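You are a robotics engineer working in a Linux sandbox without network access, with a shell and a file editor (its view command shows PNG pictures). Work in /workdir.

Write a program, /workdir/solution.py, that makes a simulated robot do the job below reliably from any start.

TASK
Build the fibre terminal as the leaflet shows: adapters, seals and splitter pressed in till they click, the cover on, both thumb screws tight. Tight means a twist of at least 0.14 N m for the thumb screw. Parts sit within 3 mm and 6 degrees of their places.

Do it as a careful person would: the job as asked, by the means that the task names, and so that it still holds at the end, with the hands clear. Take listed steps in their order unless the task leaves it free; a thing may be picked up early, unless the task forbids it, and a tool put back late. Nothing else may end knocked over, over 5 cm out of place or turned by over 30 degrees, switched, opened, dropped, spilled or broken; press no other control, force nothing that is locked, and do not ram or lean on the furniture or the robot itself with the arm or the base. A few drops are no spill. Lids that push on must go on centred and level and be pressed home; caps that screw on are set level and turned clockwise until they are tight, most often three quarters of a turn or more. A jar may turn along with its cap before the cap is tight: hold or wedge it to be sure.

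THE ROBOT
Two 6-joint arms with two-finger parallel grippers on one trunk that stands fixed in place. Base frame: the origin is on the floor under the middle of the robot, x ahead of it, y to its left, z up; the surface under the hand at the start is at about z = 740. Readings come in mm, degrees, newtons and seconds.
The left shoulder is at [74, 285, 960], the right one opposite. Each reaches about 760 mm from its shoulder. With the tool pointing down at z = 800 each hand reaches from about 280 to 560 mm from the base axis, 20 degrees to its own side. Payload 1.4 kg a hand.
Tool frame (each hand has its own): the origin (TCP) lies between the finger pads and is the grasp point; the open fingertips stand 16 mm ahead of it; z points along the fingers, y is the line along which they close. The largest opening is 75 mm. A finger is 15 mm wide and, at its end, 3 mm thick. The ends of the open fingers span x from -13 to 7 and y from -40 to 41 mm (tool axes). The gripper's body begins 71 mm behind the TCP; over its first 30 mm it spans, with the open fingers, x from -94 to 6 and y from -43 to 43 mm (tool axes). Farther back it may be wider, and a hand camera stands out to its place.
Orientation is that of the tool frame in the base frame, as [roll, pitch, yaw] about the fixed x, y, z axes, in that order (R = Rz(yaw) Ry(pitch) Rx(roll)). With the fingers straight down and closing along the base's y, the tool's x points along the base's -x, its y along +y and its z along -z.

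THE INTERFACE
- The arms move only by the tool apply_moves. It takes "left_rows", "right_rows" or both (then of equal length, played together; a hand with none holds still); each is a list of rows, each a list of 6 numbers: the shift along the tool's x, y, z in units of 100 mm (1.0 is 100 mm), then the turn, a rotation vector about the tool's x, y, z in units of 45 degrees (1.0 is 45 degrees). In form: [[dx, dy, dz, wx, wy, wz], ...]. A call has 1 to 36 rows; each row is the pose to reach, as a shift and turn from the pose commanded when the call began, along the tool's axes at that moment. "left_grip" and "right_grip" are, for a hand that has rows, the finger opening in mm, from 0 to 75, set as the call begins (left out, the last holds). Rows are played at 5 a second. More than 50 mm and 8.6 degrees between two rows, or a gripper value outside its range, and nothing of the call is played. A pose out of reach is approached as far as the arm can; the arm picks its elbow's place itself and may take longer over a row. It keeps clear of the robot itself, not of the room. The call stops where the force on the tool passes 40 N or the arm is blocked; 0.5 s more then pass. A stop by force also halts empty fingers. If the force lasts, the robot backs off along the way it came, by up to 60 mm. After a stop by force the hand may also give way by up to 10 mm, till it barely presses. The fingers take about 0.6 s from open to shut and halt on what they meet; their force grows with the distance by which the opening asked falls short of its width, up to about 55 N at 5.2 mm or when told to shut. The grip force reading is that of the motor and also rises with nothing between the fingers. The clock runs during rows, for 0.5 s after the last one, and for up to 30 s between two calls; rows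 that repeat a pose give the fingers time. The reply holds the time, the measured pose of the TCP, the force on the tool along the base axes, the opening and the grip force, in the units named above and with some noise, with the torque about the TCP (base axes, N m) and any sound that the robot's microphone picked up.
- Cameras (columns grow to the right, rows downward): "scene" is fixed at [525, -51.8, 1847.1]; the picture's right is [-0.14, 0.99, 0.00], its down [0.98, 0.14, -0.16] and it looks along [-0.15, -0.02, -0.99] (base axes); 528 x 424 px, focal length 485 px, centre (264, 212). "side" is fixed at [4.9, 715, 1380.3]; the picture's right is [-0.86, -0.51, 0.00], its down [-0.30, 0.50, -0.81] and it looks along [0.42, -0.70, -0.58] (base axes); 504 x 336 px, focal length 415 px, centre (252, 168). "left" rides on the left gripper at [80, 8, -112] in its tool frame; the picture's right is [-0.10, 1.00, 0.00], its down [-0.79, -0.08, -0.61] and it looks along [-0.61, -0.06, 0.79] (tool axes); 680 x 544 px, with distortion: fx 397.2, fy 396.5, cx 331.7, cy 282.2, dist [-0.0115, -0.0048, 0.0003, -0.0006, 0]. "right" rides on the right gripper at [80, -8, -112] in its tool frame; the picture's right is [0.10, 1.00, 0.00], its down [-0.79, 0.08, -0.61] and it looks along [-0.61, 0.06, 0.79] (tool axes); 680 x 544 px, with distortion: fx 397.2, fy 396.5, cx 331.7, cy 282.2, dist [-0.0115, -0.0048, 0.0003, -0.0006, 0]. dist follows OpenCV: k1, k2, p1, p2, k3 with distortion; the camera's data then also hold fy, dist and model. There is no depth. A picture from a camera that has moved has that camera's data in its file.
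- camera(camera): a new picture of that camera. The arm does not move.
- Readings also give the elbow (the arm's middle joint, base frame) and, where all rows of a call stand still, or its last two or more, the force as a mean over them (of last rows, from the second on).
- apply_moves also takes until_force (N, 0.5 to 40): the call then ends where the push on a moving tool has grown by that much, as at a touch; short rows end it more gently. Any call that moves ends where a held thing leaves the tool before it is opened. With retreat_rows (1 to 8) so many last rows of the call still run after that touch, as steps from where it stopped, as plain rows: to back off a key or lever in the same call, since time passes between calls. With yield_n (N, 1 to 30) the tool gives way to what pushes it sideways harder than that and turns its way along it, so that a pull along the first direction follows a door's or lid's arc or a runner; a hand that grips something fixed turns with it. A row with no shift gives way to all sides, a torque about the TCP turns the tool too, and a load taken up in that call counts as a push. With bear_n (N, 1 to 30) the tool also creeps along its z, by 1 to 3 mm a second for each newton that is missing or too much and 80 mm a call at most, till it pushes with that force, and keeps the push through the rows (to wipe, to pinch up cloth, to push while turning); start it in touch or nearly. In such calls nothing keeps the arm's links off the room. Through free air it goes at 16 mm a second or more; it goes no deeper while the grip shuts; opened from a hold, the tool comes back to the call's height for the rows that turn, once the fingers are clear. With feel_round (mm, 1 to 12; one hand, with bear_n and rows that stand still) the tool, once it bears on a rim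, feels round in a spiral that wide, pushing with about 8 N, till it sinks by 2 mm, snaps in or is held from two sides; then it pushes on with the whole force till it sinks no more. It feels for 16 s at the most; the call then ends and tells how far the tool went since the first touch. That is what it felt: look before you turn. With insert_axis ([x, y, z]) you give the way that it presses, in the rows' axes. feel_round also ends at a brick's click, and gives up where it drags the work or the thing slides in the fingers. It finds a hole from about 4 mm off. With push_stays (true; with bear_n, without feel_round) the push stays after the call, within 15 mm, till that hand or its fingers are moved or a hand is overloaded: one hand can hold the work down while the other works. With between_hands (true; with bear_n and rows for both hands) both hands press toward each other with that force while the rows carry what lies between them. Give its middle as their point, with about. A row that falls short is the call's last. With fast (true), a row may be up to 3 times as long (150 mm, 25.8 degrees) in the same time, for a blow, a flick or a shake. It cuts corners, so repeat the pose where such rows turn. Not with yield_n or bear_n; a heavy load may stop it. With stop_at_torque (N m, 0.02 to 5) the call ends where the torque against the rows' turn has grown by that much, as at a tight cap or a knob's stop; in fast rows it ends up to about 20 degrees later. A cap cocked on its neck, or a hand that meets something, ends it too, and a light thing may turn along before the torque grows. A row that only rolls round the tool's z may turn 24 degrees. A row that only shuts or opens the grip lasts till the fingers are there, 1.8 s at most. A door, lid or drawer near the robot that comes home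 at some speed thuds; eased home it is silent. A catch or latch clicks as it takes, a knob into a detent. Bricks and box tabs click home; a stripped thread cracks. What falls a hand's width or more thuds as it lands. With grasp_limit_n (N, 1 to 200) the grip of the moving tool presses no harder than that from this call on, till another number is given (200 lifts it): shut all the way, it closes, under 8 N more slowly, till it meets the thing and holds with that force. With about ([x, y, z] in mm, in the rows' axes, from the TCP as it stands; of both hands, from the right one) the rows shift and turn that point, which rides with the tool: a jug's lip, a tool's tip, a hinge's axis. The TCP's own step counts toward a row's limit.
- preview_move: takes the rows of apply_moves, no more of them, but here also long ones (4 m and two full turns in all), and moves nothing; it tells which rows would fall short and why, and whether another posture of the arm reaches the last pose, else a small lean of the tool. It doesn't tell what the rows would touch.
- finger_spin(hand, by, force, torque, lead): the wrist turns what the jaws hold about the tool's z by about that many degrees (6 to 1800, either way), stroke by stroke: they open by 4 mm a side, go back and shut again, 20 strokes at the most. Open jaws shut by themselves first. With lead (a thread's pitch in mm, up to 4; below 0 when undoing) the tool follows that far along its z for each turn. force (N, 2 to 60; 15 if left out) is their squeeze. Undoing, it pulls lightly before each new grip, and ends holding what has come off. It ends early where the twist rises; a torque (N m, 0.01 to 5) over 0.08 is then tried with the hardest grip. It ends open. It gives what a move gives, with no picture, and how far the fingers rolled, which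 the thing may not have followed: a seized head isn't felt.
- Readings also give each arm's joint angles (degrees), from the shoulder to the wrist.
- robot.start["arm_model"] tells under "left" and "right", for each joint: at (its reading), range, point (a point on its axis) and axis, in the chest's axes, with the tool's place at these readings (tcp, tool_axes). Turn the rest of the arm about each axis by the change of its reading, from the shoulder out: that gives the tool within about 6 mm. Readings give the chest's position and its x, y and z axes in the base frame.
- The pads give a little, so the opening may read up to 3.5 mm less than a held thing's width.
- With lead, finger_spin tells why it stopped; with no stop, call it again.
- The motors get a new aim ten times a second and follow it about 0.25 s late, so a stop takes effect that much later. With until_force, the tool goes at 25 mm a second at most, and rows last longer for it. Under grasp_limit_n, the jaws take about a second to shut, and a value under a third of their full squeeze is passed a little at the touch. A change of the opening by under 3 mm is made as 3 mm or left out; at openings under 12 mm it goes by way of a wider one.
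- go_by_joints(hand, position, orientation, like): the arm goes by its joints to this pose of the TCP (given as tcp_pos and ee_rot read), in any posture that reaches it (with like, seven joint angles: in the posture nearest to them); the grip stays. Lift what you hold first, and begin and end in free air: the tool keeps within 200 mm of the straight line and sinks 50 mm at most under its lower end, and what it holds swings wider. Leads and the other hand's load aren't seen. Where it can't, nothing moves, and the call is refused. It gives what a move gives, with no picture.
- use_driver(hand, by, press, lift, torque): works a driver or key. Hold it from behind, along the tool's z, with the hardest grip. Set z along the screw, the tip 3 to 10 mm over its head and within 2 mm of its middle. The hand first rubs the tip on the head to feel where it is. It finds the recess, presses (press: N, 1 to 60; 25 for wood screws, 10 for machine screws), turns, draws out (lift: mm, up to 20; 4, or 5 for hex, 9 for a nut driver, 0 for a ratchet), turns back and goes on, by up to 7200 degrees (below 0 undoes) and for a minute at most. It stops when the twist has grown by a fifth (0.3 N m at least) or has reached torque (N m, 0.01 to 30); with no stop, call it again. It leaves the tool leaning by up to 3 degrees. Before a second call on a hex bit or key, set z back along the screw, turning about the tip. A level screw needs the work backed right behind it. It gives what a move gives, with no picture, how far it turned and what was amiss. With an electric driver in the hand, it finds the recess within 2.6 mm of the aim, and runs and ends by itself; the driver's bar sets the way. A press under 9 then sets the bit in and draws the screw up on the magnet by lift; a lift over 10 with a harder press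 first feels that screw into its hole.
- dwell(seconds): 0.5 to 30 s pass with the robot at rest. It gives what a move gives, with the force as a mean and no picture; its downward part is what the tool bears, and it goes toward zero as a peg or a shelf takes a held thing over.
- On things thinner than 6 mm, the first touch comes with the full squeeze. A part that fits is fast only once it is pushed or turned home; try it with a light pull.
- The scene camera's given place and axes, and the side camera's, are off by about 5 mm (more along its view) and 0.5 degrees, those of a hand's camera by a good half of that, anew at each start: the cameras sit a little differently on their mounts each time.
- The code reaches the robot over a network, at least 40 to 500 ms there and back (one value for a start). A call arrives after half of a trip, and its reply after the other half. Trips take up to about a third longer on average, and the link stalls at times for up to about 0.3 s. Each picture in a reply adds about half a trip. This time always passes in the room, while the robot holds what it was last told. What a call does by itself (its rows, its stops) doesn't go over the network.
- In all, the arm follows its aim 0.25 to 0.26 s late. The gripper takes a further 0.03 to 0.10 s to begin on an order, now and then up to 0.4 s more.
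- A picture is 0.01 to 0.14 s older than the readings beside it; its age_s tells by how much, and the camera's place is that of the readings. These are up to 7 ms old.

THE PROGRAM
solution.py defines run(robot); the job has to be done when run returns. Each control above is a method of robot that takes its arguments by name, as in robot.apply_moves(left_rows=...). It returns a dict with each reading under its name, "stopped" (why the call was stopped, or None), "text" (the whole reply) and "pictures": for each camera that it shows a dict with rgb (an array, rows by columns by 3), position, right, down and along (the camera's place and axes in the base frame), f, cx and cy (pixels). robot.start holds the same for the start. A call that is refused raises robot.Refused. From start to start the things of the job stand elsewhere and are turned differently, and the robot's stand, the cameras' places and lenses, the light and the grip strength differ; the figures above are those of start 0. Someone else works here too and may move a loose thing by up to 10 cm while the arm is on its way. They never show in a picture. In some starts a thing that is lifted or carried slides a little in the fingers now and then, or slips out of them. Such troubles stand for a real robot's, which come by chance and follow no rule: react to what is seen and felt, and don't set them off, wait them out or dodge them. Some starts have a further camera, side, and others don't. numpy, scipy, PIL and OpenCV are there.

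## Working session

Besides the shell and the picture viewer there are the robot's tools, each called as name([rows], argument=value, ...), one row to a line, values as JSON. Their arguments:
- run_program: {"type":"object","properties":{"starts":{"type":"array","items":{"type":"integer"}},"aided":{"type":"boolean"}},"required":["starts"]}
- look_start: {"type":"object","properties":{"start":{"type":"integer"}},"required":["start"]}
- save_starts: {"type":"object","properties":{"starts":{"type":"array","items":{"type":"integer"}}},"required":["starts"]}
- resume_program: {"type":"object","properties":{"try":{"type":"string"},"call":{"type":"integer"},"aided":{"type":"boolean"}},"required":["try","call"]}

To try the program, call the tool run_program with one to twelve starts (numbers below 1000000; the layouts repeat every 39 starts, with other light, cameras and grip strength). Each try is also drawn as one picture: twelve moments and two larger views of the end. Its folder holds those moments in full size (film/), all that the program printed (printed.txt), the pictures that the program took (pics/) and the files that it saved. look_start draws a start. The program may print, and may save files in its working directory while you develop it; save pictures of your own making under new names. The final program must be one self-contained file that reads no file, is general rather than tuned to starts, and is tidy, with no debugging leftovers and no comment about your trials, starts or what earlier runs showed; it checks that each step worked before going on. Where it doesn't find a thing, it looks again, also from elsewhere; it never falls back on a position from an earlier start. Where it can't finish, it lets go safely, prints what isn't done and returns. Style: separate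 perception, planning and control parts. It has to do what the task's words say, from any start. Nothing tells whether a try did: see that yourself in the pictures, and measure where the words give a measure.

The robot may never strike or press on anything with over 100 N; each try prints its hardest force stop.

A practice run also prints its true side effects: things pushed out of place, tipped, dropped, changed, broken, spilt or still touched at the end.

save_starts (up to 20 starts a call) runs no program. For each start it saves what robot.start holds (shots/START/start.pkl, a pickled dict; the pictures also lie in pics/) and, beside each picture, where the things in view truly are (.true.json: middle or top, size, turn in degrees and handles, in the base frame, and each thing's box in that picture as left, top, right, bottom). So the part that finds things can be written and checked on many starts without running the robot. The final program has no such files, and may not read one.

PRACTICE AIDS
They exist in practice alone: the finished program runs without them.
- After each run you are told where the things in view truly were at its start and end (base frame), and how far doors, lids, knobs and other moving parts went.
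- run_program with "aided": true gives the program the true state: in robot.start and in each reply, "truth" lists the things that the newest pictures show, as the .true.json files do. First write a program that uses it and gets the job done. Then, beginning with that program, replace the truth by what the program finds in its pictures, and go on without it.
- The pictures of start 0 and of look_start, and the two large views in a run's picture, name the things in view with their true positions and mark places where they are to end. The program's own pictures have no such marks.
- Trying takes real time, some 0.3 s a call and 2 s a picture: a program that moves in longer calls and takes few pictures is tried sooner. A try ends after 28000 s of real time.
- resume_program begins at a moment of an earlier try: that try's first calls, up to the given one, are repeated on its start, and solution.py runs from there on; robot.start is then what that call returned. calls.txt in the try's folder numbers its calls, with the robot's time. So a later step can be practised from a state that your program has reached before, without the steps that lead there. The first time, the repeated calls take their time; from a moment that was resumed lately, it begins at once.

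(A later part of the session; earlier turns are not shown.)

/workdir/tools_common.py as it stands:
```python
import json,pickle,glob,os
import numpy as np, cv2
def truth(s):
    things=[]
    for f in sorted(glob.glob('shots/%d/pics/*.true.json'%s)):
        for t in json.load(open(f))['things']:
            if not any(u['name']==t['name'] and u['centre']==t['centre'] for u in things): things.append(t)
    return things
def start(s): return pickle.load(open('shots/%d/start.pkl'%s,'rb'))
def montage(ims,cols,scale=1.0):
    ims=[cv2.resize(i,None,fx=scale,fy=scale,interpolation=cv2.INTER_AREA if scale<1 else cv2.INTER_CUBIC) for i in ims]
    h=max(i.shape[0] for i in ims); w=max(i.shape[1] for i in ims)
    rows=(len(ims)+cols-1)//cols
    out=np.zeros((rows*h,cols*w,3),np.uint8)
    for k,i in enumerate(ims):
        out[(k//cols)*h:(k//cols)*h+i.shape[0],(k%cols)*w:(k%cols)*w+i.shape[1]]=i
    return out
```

View /workdir/tmp/m0.png

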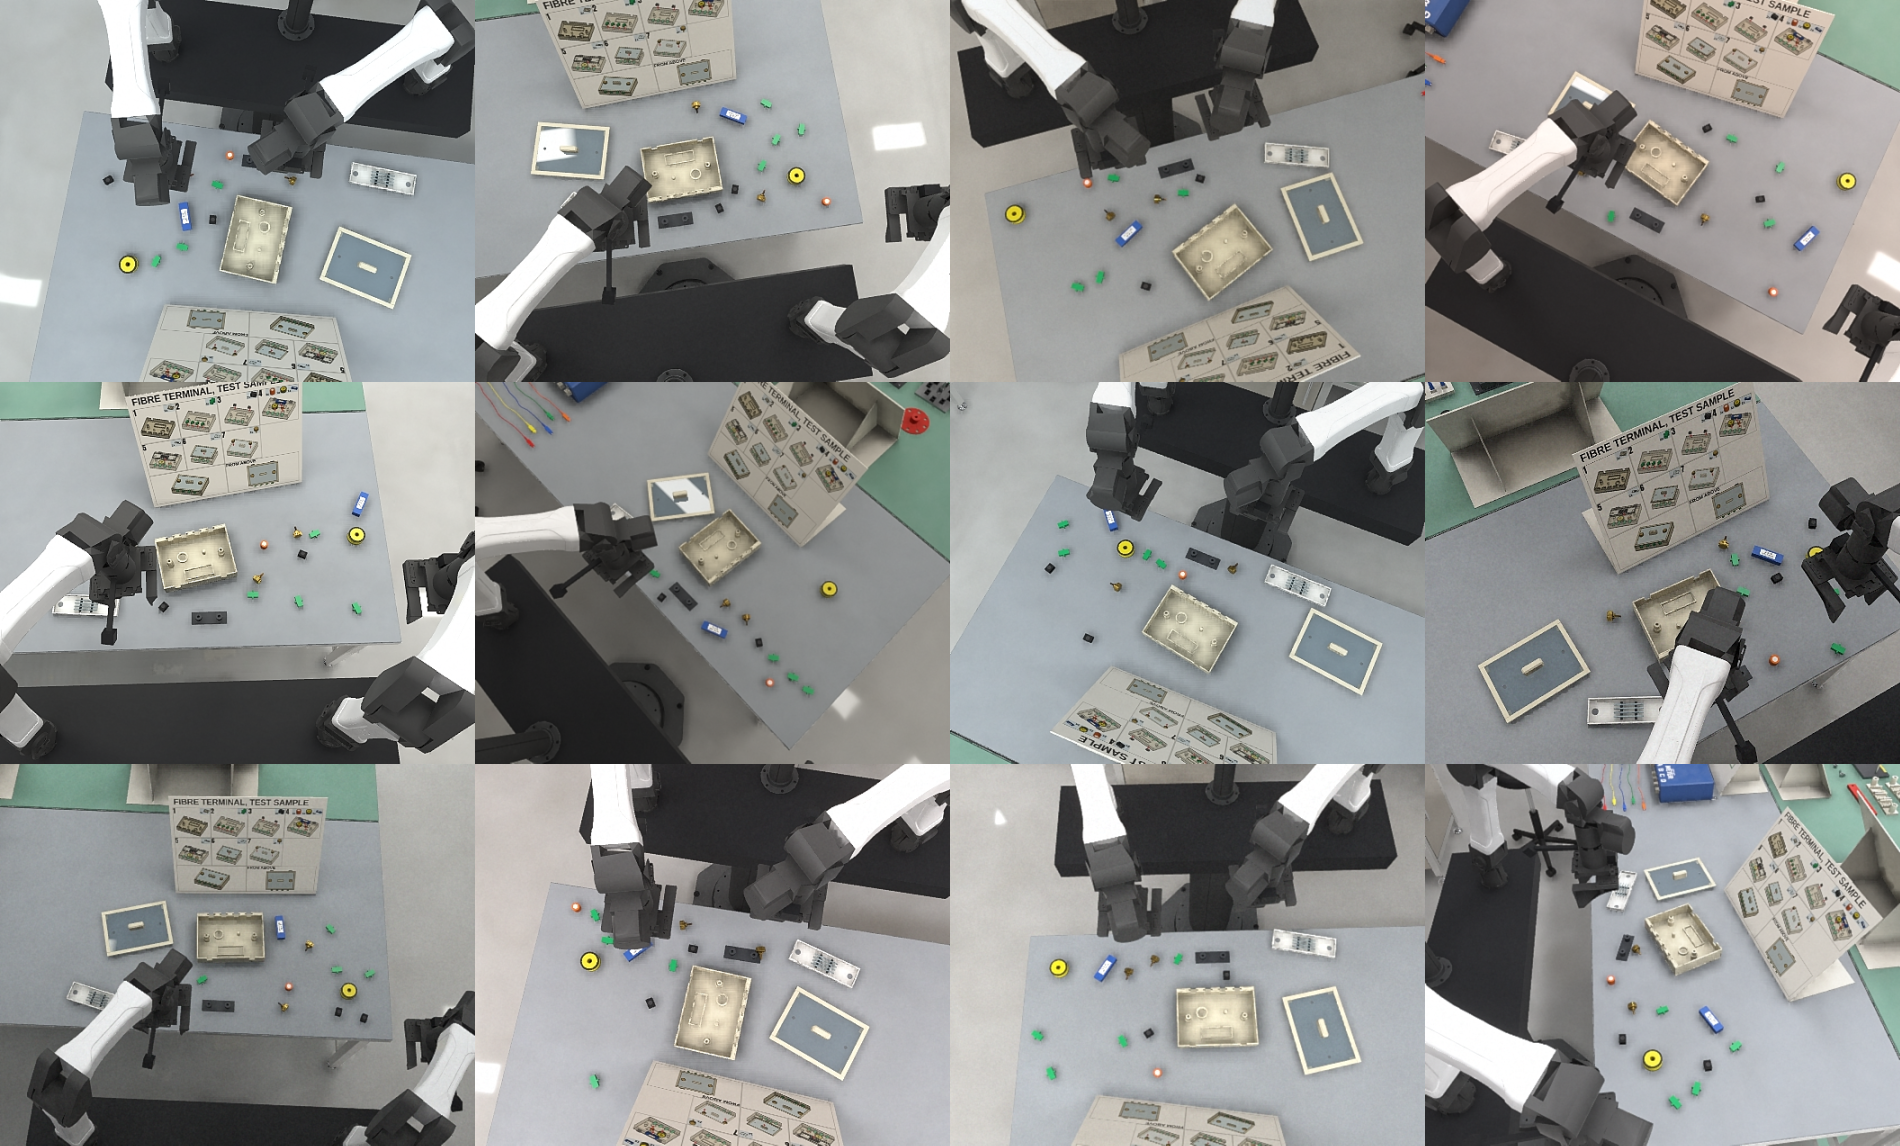

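```bash
cd /workdir; python3 -c "
from tools_common import *
import collections
c=collections.defaultdict(set)
for s in range(39):
    for t in truth(s):
        c[t['name']].add((tuple(t['size']),t['tilt'],tuple(t['foot_top_z'])))
for k,v in c.items(): print(k,v)
for s in range(39):
    T=truth(s)
    out=[]
    for t in T:
        if t['name'] in ('flanged adapter','cable seal','splitter cassette','thumb screw','slack spool','desiccant capsule'):
            x,y=t['centre'][:2]
            out.append('%s%d,%d(%d)'%(t['name'].split()[-1][:3],x,y,np.hypot(x-60,y+300)))
    print(s,' '.join(out))
"
```

```text
terminal case {((190.0, 140.0, 37.0), 0, (740.0, 777.0))}
slack spool {((43.0, 43.0, 18.0), 0, (740.0, 758.0))}
desiccant capsule {((20.0, 20.0, 18.0), 0, (740.0, 758.0))}
splice deck {((164.0, 52.0, 12.0), 0, (740.0, 752.0))}
terminal cover {((190.0, 140.0, 35.0), 0, (740.0, 775.0))}
flanged adapter {((22.0, 27.0, 10.0), 0, (740.0, 749.0))}
cable seal {((22.0, 13.0, 16.0), 90, (740.0, 753.0))}
splitter cassette {((70.0, 22.0, 16.0), 0, (740.0, 756.0))}
thumb screw {((22.0, 21.0, 30.0), 90, (737.0, 764.0)), ((22.0, 21.0, 30.0), 90, (744.0, 765.0)), ((22.0, 21.0, 30.0), 90, (740.0, 761.0))}
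screw holder {((90.0, 32.0, 19.0), 0, (740.0, 759.0))}
leaflet {((420.0, 193.0, 265.0), 0, (740.0, 1005.0))}
red test plug {((11.0, 10.0, 57.0), 90, (740.0, 750.0))}
0 spo583,-327(523) cap274,-118(280) ada299,-274(240) ada522,-203(472) ada566,-261(507) ada353,-139(334) sea381,-417(341) sea443,-137(416) cas445,-207(396) scr342,-215(294) scr314,42(426)
1 spo399,-366(345) cap323,-431(293) ada440,-283(380) ada504,-331(445) ada606,-321(546) ada522,-402(473) sea387,-203(341) sea344,-156(318) cas583,-228(527) scr362,-271(303) scr618,-134(582)
2 spo335,-401(292) cap308,-214(262) ada399,9(458) ada549,-294(489) ada542,-238(485) ada311,-149(292) sea375,60(478) sea593,-140(556) cas461,-147(429) scr400,-51(421) scr399,-183(358)
3 spo659,-356(601) cap316,-305(256) ada297,147(505) ada627,-40(623) ada615,-187(566) ada469,-224(416) sea621,32(651) sea514,-176(470) cas476,-325(416) scr397,-70(408) scr366,262(639)
4 spo543,-437(502) cap524,-188(477) ada387,-153(358) ada553,-326(493) ada344,-416(306) ada367,-270(308) sea361,76(481) sea495,-289(435) cas638,-459(599) scr433,-172(394) scr560,-277(500)
5 spo738,-209(684) cap436,-270(377) ada416,165(585) ada491,-233(436) ada492,-303(432) ada496,-353(439) sea491,-178(447) sea383,98(512) cas428,-70(433) scr496,-38(508) scr509,-112(486)
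6 spo436,-238(381) cap445,-71(447) ada438,-427(398) ada510,-386(458) ada438,-135(412) ada429,-180(388) sea563,-398(512) sea688,-221(632) cas373,-315(313) scr374,45(466) scr540,-219(486)
7 spo486,-415(441) cap324,-193(284) ada567,-245(509) ada490,-220(437) ada395,-395(348) ada282,-328(223) sea564,-461(529) sea482,-304(422) cas540,-316(480) scr618,-247(560) scr570,62(625)
8 spo486,-352(429) cap491,-184(446) ada549,-321(489) ada503,59(570) ada675,-306(615) ada542,-414(495) sea412,-392(363) sea426,-322(366) cas671,-158(627) scr436,-167(398) scr614,-239(557)
9 spo438,-375(385) cap312,-438(287) ada380,-347(323) ada323,-390(277) ada415,-179(375) ada709,-308(649) sea368,-138(348) sea513,-215(460) cas391,-269(332) scr312,-165(285) scr354,24(437)
10 spo401,-434(366) cap667,-184(617) ada569,-476(538) ada660,-436(615) ada383,-129(365) ada589,-269(529) sea431,-7(472) sea573,-205(521) cas404,-316(344) scr391,-193(347) scr423,-258(365)
11 spo438,-221(386) cap354,8(425) ada476,-92(465) ada527,-296(467) ada477,-320(417) ada635,-208(582) sea561,-247(503) sea374,-160(343) cas590,-134(555) scr430,96(541) scr404,-84(406)
12 spo566,-94(546) cap453,-148(421) ada492,-355(435) ada252,-175(229) ada300,-251(244) ada355,-128(341) sea340,-341(282) sea371,-197(327) cas423,-367(369) scr279,102(457) scr240,222(552)
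13 spo415,-315(355) cap301,-359(248) ada506,-416(460) ada325,-120(320) ada333,-300(273) ada466,-241(410) sea336,-445(311) sea616,-330(556) cas695,-379(639) scr362,61(470) scr433,68(523)
14 spo311,-305(251) cap417,-360(362) ada561,-203(510) ada493,-322(433) ada505,-226(451) ada636,-418(587) sea387,-489(377) sea324,-352(269) cas393,-249(336) scr566,-20(578) scr240,-214(199)
15 spo681,-414(631) cap585,-235(529) ada516,-295(456) ada505,-186(459) ada573,-127(541) ada457,-378(404) sea477,-139(447) sea658,-97(631) cas592,-413(543) scr448,32(510) scr412,83(520)
16 spo608,-263(549) cap298,-84(321) ada533,-372(478) ada444,-292(384) ada373,-147(348) ada291,-276(232) sea494,153(627) sea323,-350(267) cas385,-344(327) scr578,208(725) scr382,-244(326)
17 spo564,-210(511) cap334,-206(289) ada299,-346(243) ada520,-297(460) ada487,-202(438) ada424,-194(379) sea620,66(668) sea593,-289(533) cas444,-334(385) scr599,-60(590) scr460,-250(403)
18 spo393,-191(350) cap333,-343(276) ada457,-438(420) ada495,-295(435) ada321,-441(296) ada247,-291(187) sea547,-62(542) sea252,-232(203) cas497,-207(446) scr319,-164(292) scr255,48(398)
19 spo374,-473(358) cap458,-348(400) ada419,-92(414) ada279,-148(266) ada280,-264(222) ada470,-201(421) sea338,-151(315) sea516,-318(456) cas354,-349(298) scr538,-175(494) scr418,-256(360)
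20 spo539,-227(484) cap350,-248(294) ada541,-324(481) ada484,-294(424) ada487,-354(430) ada306,-330(247) sea416,165(585) sea663,-151(621) cas528,-102(508) scr304,-72(333) scr330,-138(314)
21 spo539,-387(486) cap652,-365(595) ada539,-324(479) ada550,-447(511) ada392,-468(372) ada602,-269(542) sea403,-292(343) sea298,-323(239) cas356,-368(303) scr412,-210(363) scr340,-225(289)
22 spo578,-241(521) cap295,-289(235) ada533,-405(484) ada378,-11(429) ada459,-215(407) ada441,-370(387) sea318,-145(300) sea403,-230(350) cas390,-296(330) scr364,-125(350) scr617,-350(559)
23 spo515,-205(464) cap369,-396(323) ada652,-180(604) ada405,-285(345) ada419,-66(428) ada332,-81(349) sea380,120(528) sea582,-333(523) cas618,-103(591) scr491,-108(471) scr402,-116(388)
24 spo513,-315(453) cap323,-240(269) ada652,-74(633) ada405,-404(360) ada344,-336(286) ada417,-327(358) sea551,-455(514) sea472,-263(413) cas746,-267(686) scr384,-248(328) scr317,-140(302)
25 spo635,-458(596) cap586,-257(527) ada611,-335(552) ada474,-122(450) ada650,-219(595) ada401,-128(381) sea485,-293(425) sea412,-181(371) cas501,-344(443) scr522,309(764) scr424,-377(372)
26 spo498,-207(447) cap700,-278(640) ada428,-225(375) ada588,-133(553) ada404,-334(345) ada482,-119(459) sea287,216(563) sea405,-114(391) cas565,-392(513) scr325,-286(265) scr300,-145(285)
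27 spo529,-358(472) cap489,-224(435) ada514,-422(470) ada463,-455(431) ada468,-292(408) ada428,-228(374) sea435,-26(464) sea367,-408(325) cas708,-353(650) scr347,-215(299) scr388,-287(328)
28 spo416,-254(358) cap652,-206(599) ada435,149(585) ada541,-254(483) ada431,-131(407) ada374,-91(377) sea438,91(543) sea402,-345(344) cas514,-192(466) scr415,-25(449) scr335,219(587)
29 spo683,-429(636) cap410,-390(361) ada544,-312(484) ada666,-206(613) ada368,-173(333) ada350,-388(303) sea526,-257(467) sea651,-272(591) cas531,-471(501) scr436,-304(376) scr463,-382(411)
30 spo621,-44(616) cap541,-128(510) ada305,-301(245) ada481,-178(438) ada610,108(684) ada482,-308(422) sea342,-205(297) sea580,-199(529) cas502,-51(507) scr335,210(579) scr362,-105(359)
31 spo377,-134(357) cap575,-269(515) ada400,-317(340) ada424,-215(373) ada373,-216(324) ada528,-378(474) sea357,64(469) sea302,-276(243) cas514,-219(461) scr312,-118(310) scr382,2(441)
32 spo515,-415(469) cap462,-282(402) ada372,-464(352) ada494,-146(460) ada536,-330(476) ada352,-172(318) sea427,-365(372) sea472,-42(486) cas599,-255(540) scr563,93(638) scr435,-118(416)
33 spo290,-502(306) cap367,-213(319) ada576,-360(519) ada396,-318(336) ada376,-461(354) ada309,-239(256) sea431,-170(393) sea628,-277(568) cas255,-258(199) scr446,-282(386) scr353,-366(300)
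34 spo444,-320(384) cap739,-332(679) ada353,-315(293) ada576,-236(519) ada577,-363(520) ada643,-366(586) sea414,-428(376) sea330,-359(276) cas344,-209(298) scr293,69(436) scr593,-289(533)
35 spo708,-316(648) cap642,-230(586) ada549,-167(506) ada552,-250(494) ada597,-313(537) ada401,-340(343) sea481,-323(421) sea444,-282(384) cas428,-184(385) scr447,112(565) scr456,55(531)
36 spo612,-99(587) cap431,-158(397) ada509,-79(500) ada315,-294(255) ada596,-158(554) ada353,-73(370) sea616,71(668) sea301,-228(251) cas401,-278(341) scr364,-187(324) scr279,288(627)
37 spo682,-201(629) cap608,-203(556) ada476,-374(422) ada302,-164(277) ada505,-428(463) ada317,-338(259) sea405,111(536) sea450,-313(390) cas502,-192(455) scr375,-347(318) scr302,50(425)
38 spo454,-294(394) cap650,-262(591) ada362,-203(317) ada507,-211(455) ada516,-340(457) ada283,-266(225) sea338,133(514) sea361,-388(313) cas636,126(716) scr508,89(593) scr421,-216(370)
```

```bash
cd /workdir; cat > solution.py <<'E'
import numpy as np, os, sys, time, pickle
from scipy.spatial.transform import Rotation as Rot

def Rm(rpy): return Rot.from_euler('xyz',rpy,degrees=True).as_matrix()
def rpy(R): return Rot.from_matrix(R).as_euler('xyz',degrees=True)
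def down(yaw=0,pitch=0):
    return Rot.from_euler('z',yaw,degrees=True).as_matrix()@Rot.from_euler('y',-pitch,degrees=True).as_matrix()@np.diag([-1.,1,-1])
class Arm:
    def __init__(s,robot,h):
        s.r=robot;s.h=h
        s.p=np.array(robot.start[h+'_tcp_pos'],float);s.R=Rm(robot.start[h+'_ee_rot'])
    def go(s,p,R,grip=None,hold=2,**kw):
        d=s.R.T@(np.array(p,float)-s.p); w=Rot.from_matrix(s.R.T@R).as_rotvec(degrees=True)
        n=int(max(1,np.ceil(np.linalg.norm(d)/35),np.ceil(np.linalg.norm(w)/8)))
        rows=[list(d*min(k,n)/n/100)+list(w*min(k,n)/n/45) for k in range(1,n+1+hold)]
        a={s.h+'_rows':rows}
        if grip is not None:a[s.h+'_grip']=grip
        o=s.r.apply_moves(**a,**kw)
        s.p=np.array(p,float);s.R=R
        print('cmd',np.round(p,1),np.round(rpy(R),1),'got',o[s.h+'_tcp_pos'],o[s.h+'_ee_rot'],o[s.h+'_joint angles'],o[s.h+'_force'],o['stopped'],list(o['pictures']))
        return o
def run(robot):
    print(os.getcwd(),os.listdir('.'),os.path.exists('/workdir/tools_common.py'),sys.version,os.cpu_count())
    print([a for a in dir(robot) if not a.startswith('_')])
    print(robot.start['truth'])
    L=Arm(robot,'left');R=Arm(robot,'right')
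    o=R.go([300,-400,960],down(0)); print(o['text']); print(o.keys())
    o=L.go([480,30,900],down(0,10)); print(o['text'])
    o=robot.camera(camera='left'); print(o['text']); print(o.keys())
    for p,pi in (([560,30,900],10),([600,60,920],15),([600,-80,920],15),([640,100,900],15),([640,0,900],15),([640,-100,900],15)):
        L.go(p,down(0,pi)); o=robot.camera(camera='left')
    print(o['truth'])
E
```

```text
(no output)
```

run_program(starts=[0], aided=true)

```text
start 0: the program ran to its end; ended at 19 s after 15 calls; force stops 0; side effects: none; picture: runs/004_start0/film.png
truly, at the start (base frame, mm): terminal case middle [476.0, -23.0, 758.0], turned 175.0 degrees; slack spool middle [583.0, -327.0, 749.0], turned 158.0 degrees; desiccant capsule middle [274.0, -118.0, 749.0], turned -65.0 degrees; splice deck middle [279.0, 275.0, 746.0], turned 86.0 degrees; terminal cover middle [506.0, 254.0, 757.0], turned -104.0 degrees; flanged adapter middle [299.0, -274.0, 745.0], turned 168.0 degrees; flanged adapter middle [522.0, -203.0, 745.0], turned -5.0 degrees; flanged adapter middle [566.0, -261.0, 745.0], turned -109.0 degrees; flanged adapter middle [353.0, -139.0, 745.0], turned -11.0 degrees; cable seal middle [381.0, -417.0, 746.0], turned -51.0 degrees; cable seal middle [443.0, -137.0, 746.0], turned 3.0 degrees; splitter cassette middle [445.0, -207.0, 748.0], turned -162.0 degrees; thumb screw middle [342.0, -215.0, 750.0], turned 26.0 degrees; thumb screw middle [314.0, 42.0, 750.0], turned 162.0 degrees; screw holder middle [280.0, -40.0, 749.0], turned -90.0 degrees
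truly, at the end (base frame, mm): terminal case middle [476.0, -23.0, 758.0], turned 175.0 degrees; slack spool middle [583.0, -327.0, 749.0], turned 158.0 degrees; desiccant capsule middle [274.0, -118.0, 749.0], turned -65.0 degrees; splice deck middle [279.0, 275.0, 746.0], turned 86.0 degrees; terminal cover middle [506.0, 254.0, 757.0], turned -104.0 degrees; flanged adapter middle [299.0, -274.0, 745.0], turned 168.0 degrees; flanged adapter middle [522.0, -203.0, 745.0], turned -5.0 degrees; flanged adapter middle [566.0, -261.0, 745.0], turned -109.0 degrees; flanged adapter middle [353.0, -139.0, 745.0], turned -11.0 degrees; cable seal middle [381.0, -417.0, 746.0], turned -51.0 degrees; cable seal middle [443.0, -137.0, 746.0], turned 3.0 degrees; splitter cassette middle [445.0, -207.0, 748.0], turned -162.0 degrees; thumb screw middle [342.0, -215.0, 750.0], turned 26.0 degrees; thumb screw middle [314.0, 42.0, 750.0], turned 162.0 degrees; leaflet middle [747.0, -7.0, 873.0], turned -86.0 degrees; screw holder middle [280.0, -40.0, 749.0], turned -90.0 degrees
None []
cmd [ 640 -100  900] [180.  15. 180.] got [526.1, 91.0, 876.5] [179.9, 10.6, 179.9] [23.6, 69.2, 0.0, 19.0, 82.0, 94.2, 23.2] [-0.2, 0.9, -0.1] None []
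[{'name': 'terminal case', 'centre': [476.0, -23.0, 758.0], 'size': [190.0, 140.0, 37.0], 'yaw': 175.0, 'tilt': 0, 'foot_top_z': [740.0, 777.0]}, {'name': 'slack spool', 'centre': [583.0, -327.0, 749.0], 'size': [43.0, 43.0, 18.0], 'yaw': 158.0, 'tilt': 0, 'foot_top_z': [740.0, 758.0]}, {'name': 'desiccant capsule', 'centre': [274.0, -118.0, 749.0], 'size': [20.0, 20.0, 18.0], 'yaw': -65.0, 'tilt': 0, 'foot_top_z': [740.0, 758.0]}, {'name': 'splice deck', 'centre': [279.0, 275.0, 746.0], 'size': [164.0, 52.0, 12.0], 'yaw': 86.0, 'tilt': 0, 'foot_top_z': [740.0, 752.0]}, {'name': 'terminal cover', 'centre': [506.0, 254.0, 757.0], 'size': [190.0, 140.0, 35.0], 'yaw': -104.0, 'tilt': 0, 'foot_top_z': [740.0, 775.0], 'handles': [[506.0, 254.0, 765.0]]}, {'name': 'flanged adapter', 'centre': [299.0, -274.0, 745.0], 'size': [22.0, 27.0, 10.0], 'yaw': 168.0, 'tilt': 0, 'foot_top_z': [740.0, 749.0]}, {'name': 'flanged adapter', 'centre': [522.0, -203.0, 745.0], 'size': [22.0, 27.0, 10.0], 'yaw': -5.0, 'tilt': 0, 'foot_top_z': [740.0, 749.0]}, {'name': 'flanged adapter', 'centre': [566.0, -261.0, 745.0], 'size': [22.0, 27.0, 10.0], 'yaw': -109.0, 'tilt': 0, 'foot_top_z': [740.0, 749.0]}, {'name': 'flanged adapter', 'centre': [353.0, -139.0, 745.0], 'size': [22.0, 27.0, 10.0], 'yaw': -11.0, 'tilt': 0, 'foot_top_z': [740.0, 749.0]}, {'name': 'cable seal', 'centre': [381.0, -417.0, 746.0], 'size': [22.0, 13.0, 16.0], 'yaw': -51.0, 'tilt': 90, 'foot_top_z': [740.0, 753.0]}, {'name': 'cable seal', 'centre': [443.0, -137.0, 746.0], 'size': [22.0, 13.0, 16.0], 'yaw': 3.0, 'tilt': 90, 'foot_top_z': [740.0, 753.0]}, {'name': 'splitter cassette', 'centre': [445.0, -207.0, 748.0], 'size': [70.0, 22.0, 16.0], 'yaw': -162.0, 'tilt': 0, 'foot_top_z': [740.0, 756.0]}, {'name': 'thumb screw', 'centre':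 [342.0, -215.0, 750.0], 'size': [22.0, 21.0, 30.0], 'yaw': 26.0, 'tilt': 90, 'foot_top_z': [740.0, 761.0]}, {'name': 'thumb screw', 'centre': [314.0, 42.0, 750.0], 'size': [22.0, 21.0, 30.0], 'yaw': 162.0, 'tilt': 90, 'foot_top_z': [740.0, 761.0]}, {'name': 'leaflet', 'centre': [747.0, -7.0, 873.0], 'size': [420.0, 193.0, 265.0], 'yaw': -86.0, 'tilt': 0, 'foot_top_z': [740.0, 1005.0]}, {'name': 'screw holder', 'centre': [280.0, -40.0, 749.0], 'size': [90.0, 32.0, 19.0], 'yaw': -90.0, 'tilt': 0, 'foot_top_z': [740.0, 759.0]}]
```

```bash
cd /workdir; ls -R runs/004_start0; cut -c1-600 runs/004_start0/printed.txt; cat runs/004_start0/calls.txt | cut -c1-300
```

```text
runs/004_start0:
calls.txt
film
film.png
pics
printed.txt
solution.py

runs/004_start0/film:
00_0s.png
01_0s.png
02_5s.png
03_5s.png
04_5s.png
05_10s.png
06_10s.png
07_16s.png
08_16s.png
09_16s.png
10_19s.png
11_19s.png

runs/004_start0/pics:
000_left.json
000_left.png
000_right.json
000_right.png
000_scene.json
000_scene.png
000_side.json
000_side.png
003_left.json
003_left.png
006_left.json
006_left.png
008_left.json
008_left.png
011_left.json
011_left.png
013_left.json
013_left.png
016_left.json
016_left.png
018_left.json
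018_left.png
/workdir/runs/004_start0 ['.link', 'solution.py', 'printed.txt', 'pics'] True 3.13.15 (main, Aug  5 2026, 12:25:43) [GCC 15.3.0] 2
['Refused', 'start']
[{'name': 'terminal case', 'centre': [476.0, -23.0, 758.0], 'size': [190.0, 140.0, 37.0], 'yaw': 175.0, 'tilt': 0, 'foot_top_z': [740.0, 777.0]}, {'name': 'slack spool', 'centre': [583.0, -327.0, 749.0], 'size': [43.0, 43.0, 18.0], 'yaw': 158.0, 'tilt': 0, 'foot_top_z': [740.0, 758.0]}, {'name': 'desiccant capsule', 'centre': [274.0, -118.0, 749.0], 'size': [20.0, 20.0, 18.0], 'yaw': -65.0, 'tilt': 0, 'foot_top_z': [740.0, 758.0]}, {'name': 'splice deck', 'centre': [279.0, 275.0, 746.0], 'size': [164.0, 52.0, 12.0], 'yaw': 86.0, 'tilt': 0, 'foot_top_z': [740.0, 752.0]}, {'name': 'terminal cove
cmd [ 300 -400  960] [180.   0. 180.] got [298.0, -400.0, 959.6] [-179.8, -0.1, 179.9] [-19.4, 6.1, 0.0, 102.8, 71.1, 90.2, -19.3] [-1.2, 0.1, -0.6] None []
time_s: 2.2
left_tcp_pos: [270.5, 24.5, 962.3]
left_ee_rot: [179.2, -0.2, 179.8]
left_force: [-1.0, 0.9, -0.6]
left_mean force: [-0.12, 0.45, 0.43]
left_ft_torque: [0.0, 0.02, 0.02]
left_grip_width: 75.0
left_grasp_force: 0.1
left_joint angles: [47.4, 23.7, 0.0, 80.0, 77.1, 90.4, 47.3]
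left_elbow: [144.9, 207.2, 1201.8]
right_tcp_pos: [298.0, -400.0, 959.6]
right_ee_rot: [-179.8, -0.1, 179.9]
right_force: [-1.2, 0.1, -0.6]
right_mean force: [-4.05, 1.51, -2.34]
right_ft_torque: [-0.06, 0.0, -0.02]
right_grip_width: 75.0
right_grasp_force: 0.1
right_joint angles: [-19.4, 6.1, 0.0, 102.8, 71.1, 90.2, -19.3]
right_elbow: [106.0, -316.0, 1222.0]
right joints allow a turn about the tool's z of: [140.0, -100.0]
chest position: [0.0, 0.0, 959.8]
chest axes: [[1.0, 0.0, 0.0], [0.0, 1.0, 0.0], [0.0, 0.0, 1.0]]
dict_keys(['stopped', 'text', 'time_s', 'left_tcp_pos', 'left_ee_rot', 'left_force', 'left_mean force', 'left_ft_torque', 'left_grip_width', 'left_grasp_force', 'left_joint angles', 'left_elbow', 'right_tcp_pos', 'right_ee_rot', 'right_force', 'right_mean force', 'right_ft_torque', 'right_grip_width', 'right_grasp_force', 'right_joint angles', 'right_elbow', "right joints allow a turn about the tool's z of", 'chest position', 'chest axes', 'truth', 'pictures'])
cmd [480  30 900] [180.  10. 180.] got [473.2, 30.3, 882.9] [178.5, 7.4, 179.9] [32.2, 67.5, 0.0, 21.1, 85.9, 95.3, 31.9] [7.3, -4.0, -0.7] None []
time_s: 5.0
left_tcp_pos: [473.2, 30.3, 882.9]
left_ee_rot: [178.5, 7.4, 179.9]
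left_force: [7.3, -4.0, -0.7]
left_mean force: [-0.83, -0.03, -0.52]
left_ft_torque: [-0.01, 0.08, 0.03]
left_grip_width: 75.0
left_grasp_force: 0.0
left_joint angles: [32.2, 67.5, 0.0, 21.1, 85.9, 95.3, 31.9]
left_elbow: [283.0, 158.9, 1060.9]
right_tcp_pos: [298.2, -400.0, 959.6]
right_ee_rot: [-179.8, -0.1, 179.9]
right_force: [-1.7, 0.0, 0.3]
right_mean force: [-1.18, 0.67, -0.76]
right_ft_torque: [-0.08, 0.01, 0.02]
right_grip_width: 75.0
right_grasp_force: 0.1
right_joint angles: [-19.4, 6.1, 0.0, 102.8, 71.1, 90.2, -19.3]
right_elbow: [106.0, -316.0, 1222.0]
left joints allow a turn about the tool's z of: [10.0, -80.0]
chest position: [0.0, 0.0, 959.8]
chest axes: [[1.0, 0.0, 0.0], [0.0, 1.0, 0.0], [0.0, 0.0, 1.0]]
taken
dict_keys(['stopped', 'text', 'taken', 'truth', 'pictures'])
cmd [560  30 900] [180.  10. 180.] got [491.3, 22.6, 916.8] [-177.6, 13.6, -179.3] [31.9, 66.2, 0.0, 15.5, 85.4, 95.2, 31.6] [-0.4, 0.3, 2.5] None []
cmd [600  60 920] [180.  15. 180.] got [492.4, 41.6, 901.7] [-179.8, 11.3, -179.7] [30.2, 64.3, 0.0, 22.9, 82.9, 95.6, 30.0] [7.4, -5.0, -0.7] None []
cmd [600 -80 920] [180.  15. 180.] got [493.3, 38.2, 905.5] [-179.4, 12.0, -179.7] [30.5, 65.2, 0.0, 20.3, 83.9, 95.6, 30.2] [2.8, -2.2, 0.4] None []
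cmd [640 100 900] [180.  15. 180.] got [530.3, 219.8, 880.5] [-179.9, 12.2, -179.6] [9.5, 48.3, 0.0, 57.9, 61.7, 92.0, 9.6] [-12.1, 1.1, -3.5] None []
cmd [640   0 900] [180.  15. 180.] got [529.3, 116.5, 882.2] [-179.5, 11.7, 179.9] [20.8, 59.7, 0.0, 36.5, 72.7, 93.6, 20.3] [11.4, -3.5, 2.9] None []
cmd [ 640 -100  900] [180.  15. 180.] got [526.1, 91.0, 876.5] [179.9, 10.6, 179.9] [23.6, 69.2, 0.0, 19.0, 82.0, 94.2, 23.2] [-0.2, 0.9, -0.1] None []
[{'name': 'terminal case', 'centre': [476.0, -23.0, 758.0], 'size': [190.0, 140.0, 37.0], 'yaw': 175.0, 'tilt': 0, 'foot_top_z': [740.0, 777.0]}, {'name': 'slack spool', 'centre': [583.0, -327.0, 749.0], 'size': [43.0, 43.0, 18.0], 'yaw': 158.0, 'tilt': 0, 'foot_top_z': [740.0, 758.0]}, {'name': 'desiccant capsule', 'centre': [274.0, -118.0, 749.0], 'size': [20.0, 20.0, 18.0], 'yaw': -65.0, 'tilt': 0, 'foot_top_z': [740.0, 758.0]}, {'name': 'splice deck', 'centre': [279.0, 275.0, 746.0], 'size': [164.0, 52.0, 12.0], 'yaw': 86.0, 'tilt': 0, 'foot_top_z': [740.0, 752.0]}, {'name': 'terminal cove
1 2.2 s apply_moves
2 5.0 s apply_moves
3 5.4 s camera
4 6.7 s apply_moves
5 7.1 s camera
6 8.7 s apply_moves
7 9.1 s camera
8 10.5 s apply_moves
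9 10.9 s camera
10 13.6 s apply_moves
11 14.0 s camera
12 16.3 s apply_moves
13 16.7 s camera
14 18.1 s apply_moves
15 18.6 s camera
```

View /workdir/runs/004_start0/pics/008_left.png

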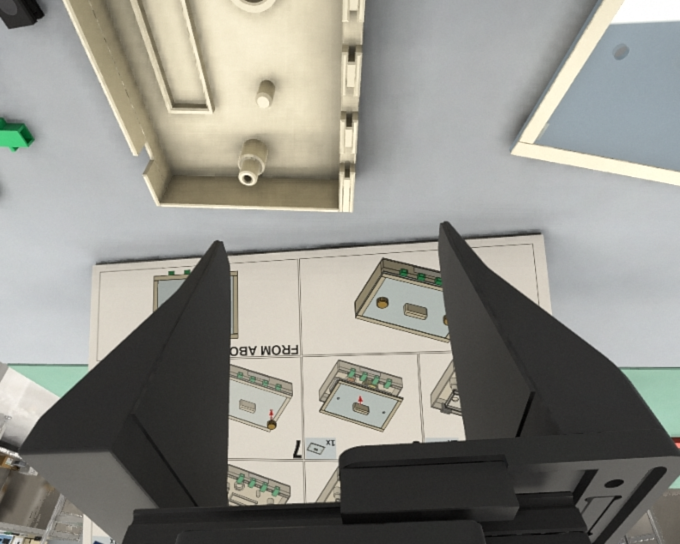

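View /workdir/runs/004_start0/film.png

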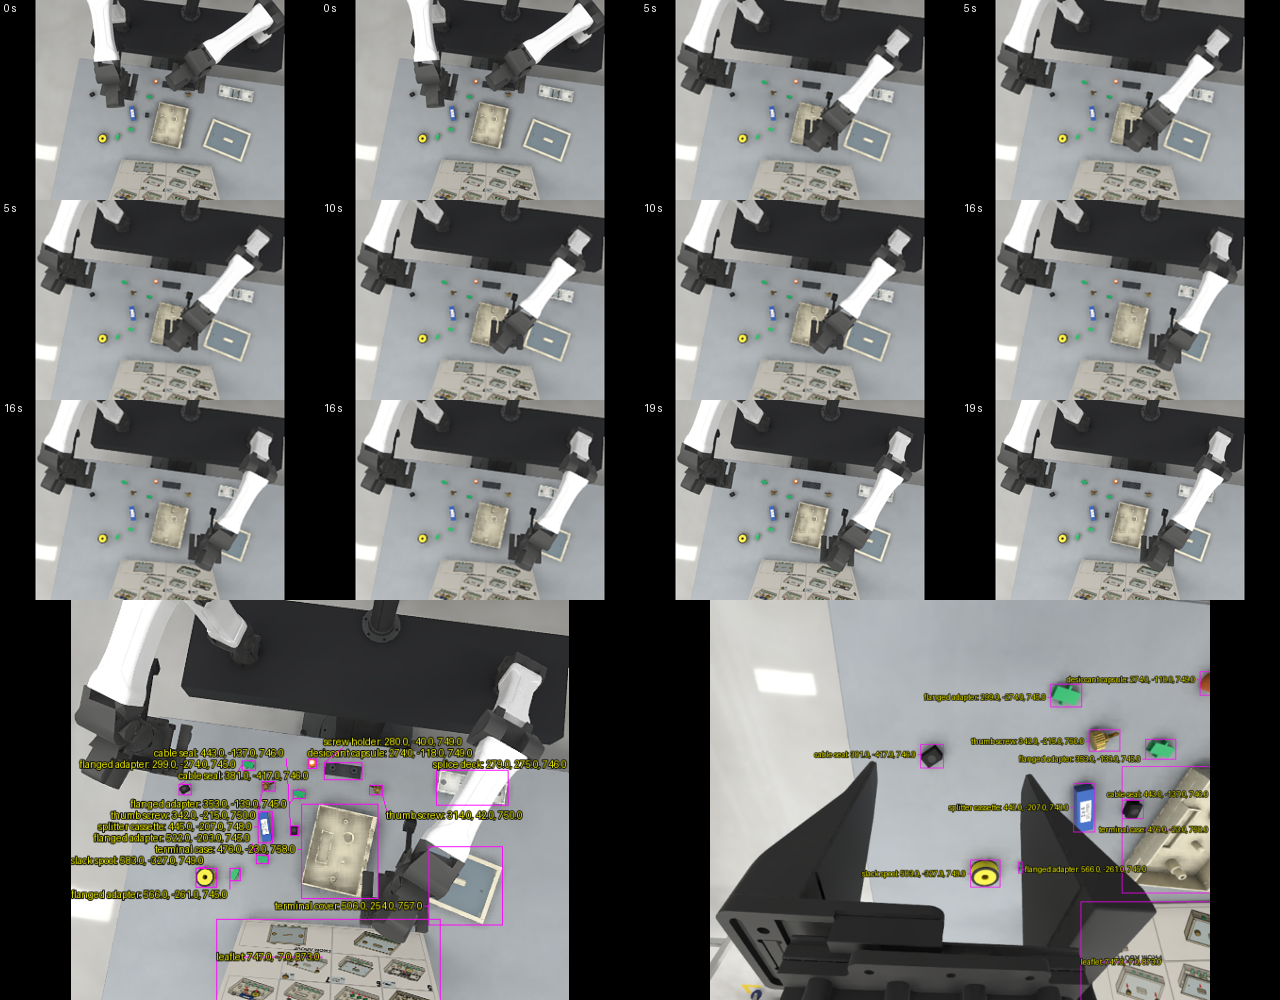

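```bash
cd /workdir; cat > tmp/k.py <<'E'
import sys; sys.path.insert(0,'/workdir')
from tools_common import *
from scipy.spatial.transform import Rotation as Rot
for s in (0,1,5,9):
  S=start(s)
  for h in ('left','right'):
    m=S['arm_model'][h]
    at=np.array(m['at']);P=np.array(m['point']);A=np.array(m['axis'])
    def fk(q):
        R=np.eye(3);t=np.zeros(3);pts=[];ax=[]
        for i in range(7):
            pts.append(R@P[i]+t);ax.append(R@A[i])
            if np.linalg.norm(A[i])<.5: continue
            Ri=Rot.from_rotvec(A[i]/np.linalg.norm(A[i])*np.radians(q[i]-at[i])).as_matrix()
            t=t+R@(P[i]-Ri@P[i]);R=R@Ri
        return np.array(pts),np.array(ax),R@np.array(m['tcp'])+t,R@np.array(m['tool_axes']).T
    pts,ax,p,R=fk([0,0,0,90,90,90,0])
    print(s,h,S['chest position']);print(np.round(pts,1).tolist(),np.round(ax,2).tolist(),np.round(p,1),np.round(R,3).tolist())
E
python3 tmp/k.py
```

```text
0 left [0.0, 0.0, 959.8]
[[60.0, 300.0, -40.9], [80.0, 300.0, 0.0], [80.0, 300.0, 0.0], [80.1, 300.0, 264.0], [325.1, 300.0, 324.0], [364.5, 300.1, 250.0], [325.0, 300.0, 214.7]] [[0.0, 0.0, -1.0], [-0.0, 1.0, 0.0], [0.0, 0.0, 0.0], [-0.0, 1.0, 0.0], [-0.0, 1.0, -0.0], [1.0, 0.0, -0.0], [0.0, -0.0, 1.0]] [281.  300.   83.7] [[-1.0, -0.0, -0.0], [0.0, 1.0, 0.0], [0.0, -0.0, -1.0]]
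0 right [0.0, 0.0, 959.8]
[[60.0, -300.0, -40.9], [80.0, -300.0, 0.0], [80.0, -300.0, 0.0], [79.9, -300.0, 264.0], [324.9, -300.0, 324.1], [364.4, -300.0, 250.1], [325.0, -300.0, 214.8]] [[0.0, 0.0, 1.0], [0.0, 1.0, 0.0], [0.0, 0.0, 0.0], [0.0, 1.0, 0.0], [0.0, 1.0, -0.0], [-1.0, 0.0, -0.0], [0.0, 0.0, -1.0]] [ 281.  -300.    83.7] [[-1.0, 0.0, 0.0], [0.0, 1.0, 0.0], [-0.0, 0.0, -1.0]]
1 left [0.1, 0.1, 960.0]
[[60.0, 300.0, -40.9], [80.0, 300.0, 0.0], [80.0, 300.0, 0.0], [80.0, 299.9, 264.0], [325.0, 300.0, 324.0], [364.4, 300.0, 250.0], [324.9, 300.0, 214.7]] [[0.0, 0.0, -1.0], [-0.0, 1.0, 0.0], [0.0, 0.0, 0.0], [-0.0, 1.0, 0.0], [-0.0, 1.0, -0.0], [1.0, 0.0, 0.0], [-0.0, 0.0, 1.0]] [281.  300.   83.7] [[-1.0, 0.0, 0.0], [0.0, 1.0, -0.0], [-0.0, -0.0, -1.0]]
1 right [0.1, 0.1, 960.0]
[[60.0, -300.0, -40.9], [80.0, -300.0, 0.0], [80.0, -300.0, 0.0], [80.0, -300.0, 264.0], [325.0, -299.9, 324.0], [364.5, -300.0, 250.0], [325.0, -300.0, 214.7]] [[0.0, 0.0, 1.0], [0.0, 1.0, 0.0], [0.0, 0.0, 0.0], [0.0, 1.0, -0.0], [0.0, 1.0, 0.0], [-1.0, 0.0, -0.0], [0.0, -0.0, -1.0]] [ 281.  -300.    83.7] [[-1.0, 0.0, 0.0], [-0.0, 1.0, -0.0], [-0.0, -0.0, -1.0]]
5 left [-0.0, -0.1, 960.0]
[[60.0, 300.0, -40.9], [80.0, 300.0, 0.0], [80.0, 300.0, 0.0], [80.0, 300.0, 264.0], [325.0, 300.0, 324.0], [364.5, 300.0, 250.1], [325.0, 300.0, 214.7]] [[0.0, 0.0, -1.0], [-0.0, 1.0, 0.0], [0.0, 0.0, 0.0], [-0.0, 1.0, -0.0], [-0.0, 1.0, -0.0], [1.0, 0.0, 0.0], [-0.0, 0.0, 1.0]] [281.  300.   83.7] [[-1.0, -0.0, 0.0], [-0.0, 1.0, -0.0], [-0.0, -0.0, -1.0]]
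5 right [-0.0, -0.1, 960.0]
[[60.0, -300.0, -40.9], [80.1, -300.0, 0.0], [80.1, -300.0, 0.0], [80.0, -300.0, 264.0], [325.0, -300.0, 324.0], [364.5, -300.0, 250.0], [325.0, -300.0, 214.7]] [[0.0, 0.0, 1.0], [-0.0, 1.0, 0.0], [0.0, 0.0, 0.0], [-0.0, 1.0, 0.0], [-0.0, 1.0, -0.0], [-1.0, -0.0, 0.0], [-0.0, 0.0, -1.0]] [ 281.  -300.    83.7] [[-1.0, 0.0, -0.0], [0.0, 1.0, 0.0], [0.0, 0.0, -1.0]]
9 left [-0.0, 0.1, 960.0]
[[60.0, 300.0, -40.9], [80.0, 300.0, 0.0], [80.0, 300.0, 0.0], [80.0, 300.0, 264.0], [325.0, 300.0, 324.0], [364.5, 300.0, 250.0], [325.0, 300.0, 214.7]] [[0.0, 0.0, -1.0], [0.0, 1.0, 0.0], [0.0, 0.0, 0.0], [0.0, 1.0, 0.0], [0.0, 1.0, -0.0], [1.0, -0.0, 0.0], [0.0, 0.0, 1.0]] [281.  300.   83.8] [[-1.0, 0.0, -0.0], [0.0, 1.0, -0.0], [-0.0, -0.0, -1.0]]
9 right [-0.0, 0.1, 960.0]
[[60.0, -300.0, -40.9], [80.0, -300.0, 0.0], [80.0, -300.0, 0.0], [80.0, -300.0, 264.0], [325.0, -300.0, 324.0], [364.5, -300.0, 250.0], [325.0, -300.0, 214.7]] [[0.0, 0.0, 1.0], [-0.0, 1.0, 0.0], [0.0, 0.0, 0.0], [-0.0, 1.0, -0.0], [-0.0, 1.0, -0.0], [-1.0, -0.0, 0.0], [-0.0, -0.0, -1.0]] [ 281.  -300.    83.7] [[-1.0, -0.0, -0.0], [-0.0, 1.0, -0.0], [0.0, -0.0, -1.0]]
```

```bash
cd /workdir; mkdir -p dev; cat > dev/base.py <<'E'
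import numpy as np, pickle, os
from scipy.spatial.transform import Rotation as Rot
def Rm(rpy): return Rot.from_euler('xyz',rpy,degrees=True).as_matrix()
def rpy(R): return Rot.from_matrix(R).as_euler('xyz',degrees=True)
def rx(a): c,s=np.cos(np.radians(a)),np.sin(np.radians(a)); return np.array([[1,0,0],[0,c,-s],[0,s,c]])
def ry(a): c,s=np.cos(np.radians(a)),np.sin(np.radians(a)); return np.array([[c,0,s],[0,1,0],[-s,0,c]])
def rz(a): c,s=np.cos(np.radians(a)),np.sin(np.radians(a)); return np.array([[c,-s,0],[s,c,0],[0,0,1]])
DOWN=np.diag([-1.,1,-1])
def down(yaw=0,pitch=0,roll=0):
    """pitch>0: fingers point forward (away from the camera side)"""
    return rz(yaw)@rx(roll)@ry(-pitch)@DOWN
SIGN={'left':-1,'right':1}
def fk(h,q):
    s=SIGN[h]; p=np.array([60,-300.*s,960]); R=rz(s*q[0])
    p=p+R@[20,0,0]; R=R@ry(q[1]); p=p+R@[0,0,264]; R=R@ry(q[3]-90); p=p+R@[245,0,60]
    R=R@ry(q[4]-90); p=p+R@[0,0,-74]; R=R@rx(-s*(q[5]-90))@rz(-s*q[6]); p=p+R@[-44,0,-166.3]
    return p,R@DOWN
def ik(h,p,R):
    s=SIGN[h]; W=np.array(p,float)-R@[44,0,166.3]-[60,-300.*s,960]
    th=np.degrees(np.arctan2(W[1],W[0])); M=rz(-th)@R@DOWN
    a,b,c=Rot.from_matrix(M).as_euler('YXZ',degrees=True)
    w=rz(-th)@W-ry(a)@[0,0,-74]-[20,0,0]; d=np.hypot(w[0],w[2]); L2=np.hypot(245,60)
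    ce=(d*d-264**2-L2**2)/(2*264*L2)
    if abs(ce)>1: return None
    e=np.degrees(np.arccos(ce))
    q2=np.degrees(np.arctan2(w[0],w[2])-np.arctan2(L2*np.sin(np.radians(e)),264+L2*ce))
    q4=e+np.degrees(np.arctan2(60,245))
    return np.array([s*th,q2,0,q4,a+180-q2-q4,90-s*b,-s*c])
LO=np.array([-148,-88,-1e3,2,-88,2,-118]);HI=np.array([173,118,1e3,175,88,178,118])
def margin(h,p,R):
    q=ik(h,p,R)
    if q is None: return -99
    return min((q-LO).min(),(HI-q).min(),q[3]-20)
class Arm:
    def __init__(s,robot,h,log):
        s.r=robot;s.h=h;s.log=log
        s.p=np.array(robot.start[h+'_tcp_pos'],float);s.R=Rm(robot.start[h+'_ee_rot']);s.o=robot.start
    def rows(s,poses):
        return [list(s.R.T@(np.array(p,float)-s.p)/100)+list(Rot.from_matrix(s.R.T@R).as_rotvec(degrees=True)/45) for p,R in poses]
    def play(s,poses,grip=None,quiet=False,**kw):
        a={s.h+'_rows':s.rows(poses)}
        if grip is not None:a[s.h+'_grip']=grip
        o=s.r.apply_moves(**a,**kw); s.o=o
        s.p=np.array(poses[-1][0],float);s.R=poses[-1][1]
        if not quiet: s.show(o)
        return o
    def show(s,o):
        h=s.h; e=np.array(o[h+'_tcp_pos'])-s.p
        print(h[0],o['time_s'],'cmd',np.round(s.p,1),'err',np.round(e,1),np.round(Rot.from_matrix(Rm(o[h+'_ee_rot'])@s.R.T).as_rotvec(degrees=True),1),'q',o[h+'_joint angles'],'F',o[h+'_force'],'w',o[h+'_grip_width'],o[h+'_grasp_force'],o['stopped'] or '',o.get('sound',''))
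    def go(s,p,R,grip=None,hold=2,step=35,**kw):
        p=np.array(p,float)
        if margin(s.h,p,R)<0: print('UNREACHABLE',p,ik(s.h,p,R)); return
        w=Rot.from_matrix(s.R.T@R).as_rotvec(degrees=True)
        n=int(max(1,np.ceil(np.linalg.norm(p-s.p)/step),np.ceil(np.linalg.norm(w)/8)))
        poses=[(s.p+(p-s.p)*min(k,n)/n,s.R@Rot.from_rotvec(w*min(k,n)/n,degrees=True).as_matrix()) for k in range(1,n+1+hold)]
        return s.play(poses,grip,**kw)
    def joints(s,p,R):
        q=ik(s.h,p,R)
        if margin(s.h,p,R)<0: print('UNREACHABLE',p,q); return
        o=s.r.go_by_joints(hand=s.h,position=list(map(float,p)),orientation=list(rpy(R)),like=list(q)); s.o=o
        s.p=np.array(p,float);s.R=R; s.show(o); return o
    def pic(s,tag):
        o=s.r.camera(camera=s.h); P=o['pictures'][s.h]
        pickle.dump(dict(pic=P,read={k:v for k,v in s.o.items() if k!='pictures'},truth=o.get('truth'),hand=s.h),open('%s.pkl'%tag,'wb'))
        return P
E
python3 -c "
import sys; sys.path.insert(0,'dev')
from base import *
from tools_common import *
for s in (0,1,3):
  S=start(s)
  for h in ('left','right'):
    q=S[h+'_joint angles'];p,R=fk(h,q);print(np.round(p-S[h+'_tcp_pos'],1),np.round(Rot.from_matrix(R.T@Rm(S[h+'_ee_rot'])).as_rotvec(degrees=True),1),np.round(ik(h,S[h+'_tcp_pos'],Rm(S[h+'_ee_rot']))-q,1))
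print(ik('left',[473.2, 30.3, 882.9],Rm([178.5, 7.4, 179.9])),[32.2, 67.5, 0.0, 21.1, 85.9, 95.3, 31.9])
"
cat > solution.py <<'E'
import sys; sys.path.insert(0,'/workdir/dev')
from base import *
def run(robot):
    L=Arm(robot,'left',None);R=Arm(robot,'right',None)
    R.go([300,-400,960],down(0))
    L.go([450,60,1000],down(0,60),grip=75)
    k=0
    for p,pi in (([620,0,1050],75),([660,100,990],70),([660,100,930],70),([660,0,930],70),([660,0,990],70),([660,-100,990],70),([660,-100,930],70),([630,-100,870],65),([630,0,870],65),([630,100,870],65)):
        L.go(p,down(-5,pi)); L.pic('leaf%d'%k);k+=1
E
python3 -c "
import sys; sys.path.insert(0,'dev')
from base import *
for p,pi in (([450,60,1000],60),([620,0,1050],75),([660,100,990],70),([660,100,930],70),([660,0,930],70),([660,0,990],70),([660,-100,990],70),([660,-100,930],70),([630,-100,870],65),([630,0,870],65),([630,100,870],65)): print(margin('left',p,down(-5,pi)),ik('left',p,down(-5,pi)))
"
```

```text
[ 0.2  0.2 -0.4] [ 0.1 -0.1  0.1] [ 0.1 -0.1  0.  -0.  -0.  -0.  -0. ]
[0.4 0.  0.2] [0. 0. 0.] [ 0.  -0.   0.   0.1 -0.   0.   0. ]
[ 0.3  0.1 -0.2] [0.  0.1 0. ] [ 0.  -0.   0.  -0.   0.  -0.1  0. ]
[-0.   0.1 -0.1] [ 0.1  0.  -0. ] [ 0. -0.  0.  0. -0.  0.  0.]
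[-0.4 -0.2  0.1] [-0.  -0.  -0.1] [-0.   0.1  0.  -0.  -0.   0.1  0.1]
[-0.3  0.1 -0. ] [ 0.  -0.1 -0. ] [-0.  -0.   0.   0.  -0.1 -0.  -0. ]
[32.19027895 67.65003901  0.         20.77824209 86.08782191 95.19681754
 31.93822565] [32.2, 67.5, 0.0, 21.1, 85.9, 95.3, 31.9]
57.798442451467906 [ 40.51137224   5.95050301   0.         111.22316857   8.17346491
 120.20155755  19.63621151]
49.778350016900404 [ 34.90467109  37.02307451   0.          69.77835002   0.37519405
 118.78802068   8.46663013]
58.77777294106723 [ 22.2265733   37.52853662   0.          78.77777294  -5.44624904
 106.15823112   6.05340802]
65.69520470816687 [ 22.2265733   41.89923012   0.          85.69520471 -16.73437431
 106.15823112   6.05340802]
45.988471984027186 [ 32.06092608  52.54625149   0.          65.98847198  -6.30415151
 115.30910981   9.91103041]
37.18762592518962 [ 32.06092608  49.7976296    0.          57.18762593   5.24531644
 115.30910981   9.91103041]
-99 None
-99 None
17.716357516373698 [ 41.54686383  71.78326376   0.          37.71635752  10.63294769
 122.66241837  17.39349518]
55.650368151360624 [ 33.3477692   52.7280578    0.          75.65036815 -10.46173315
 115.48882125  12.84449265]
66.76928597276178 [ 23.26568492  43.19955437   0.          94.18450705 -21.23071403
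 106.5025735    7.94077435]
```

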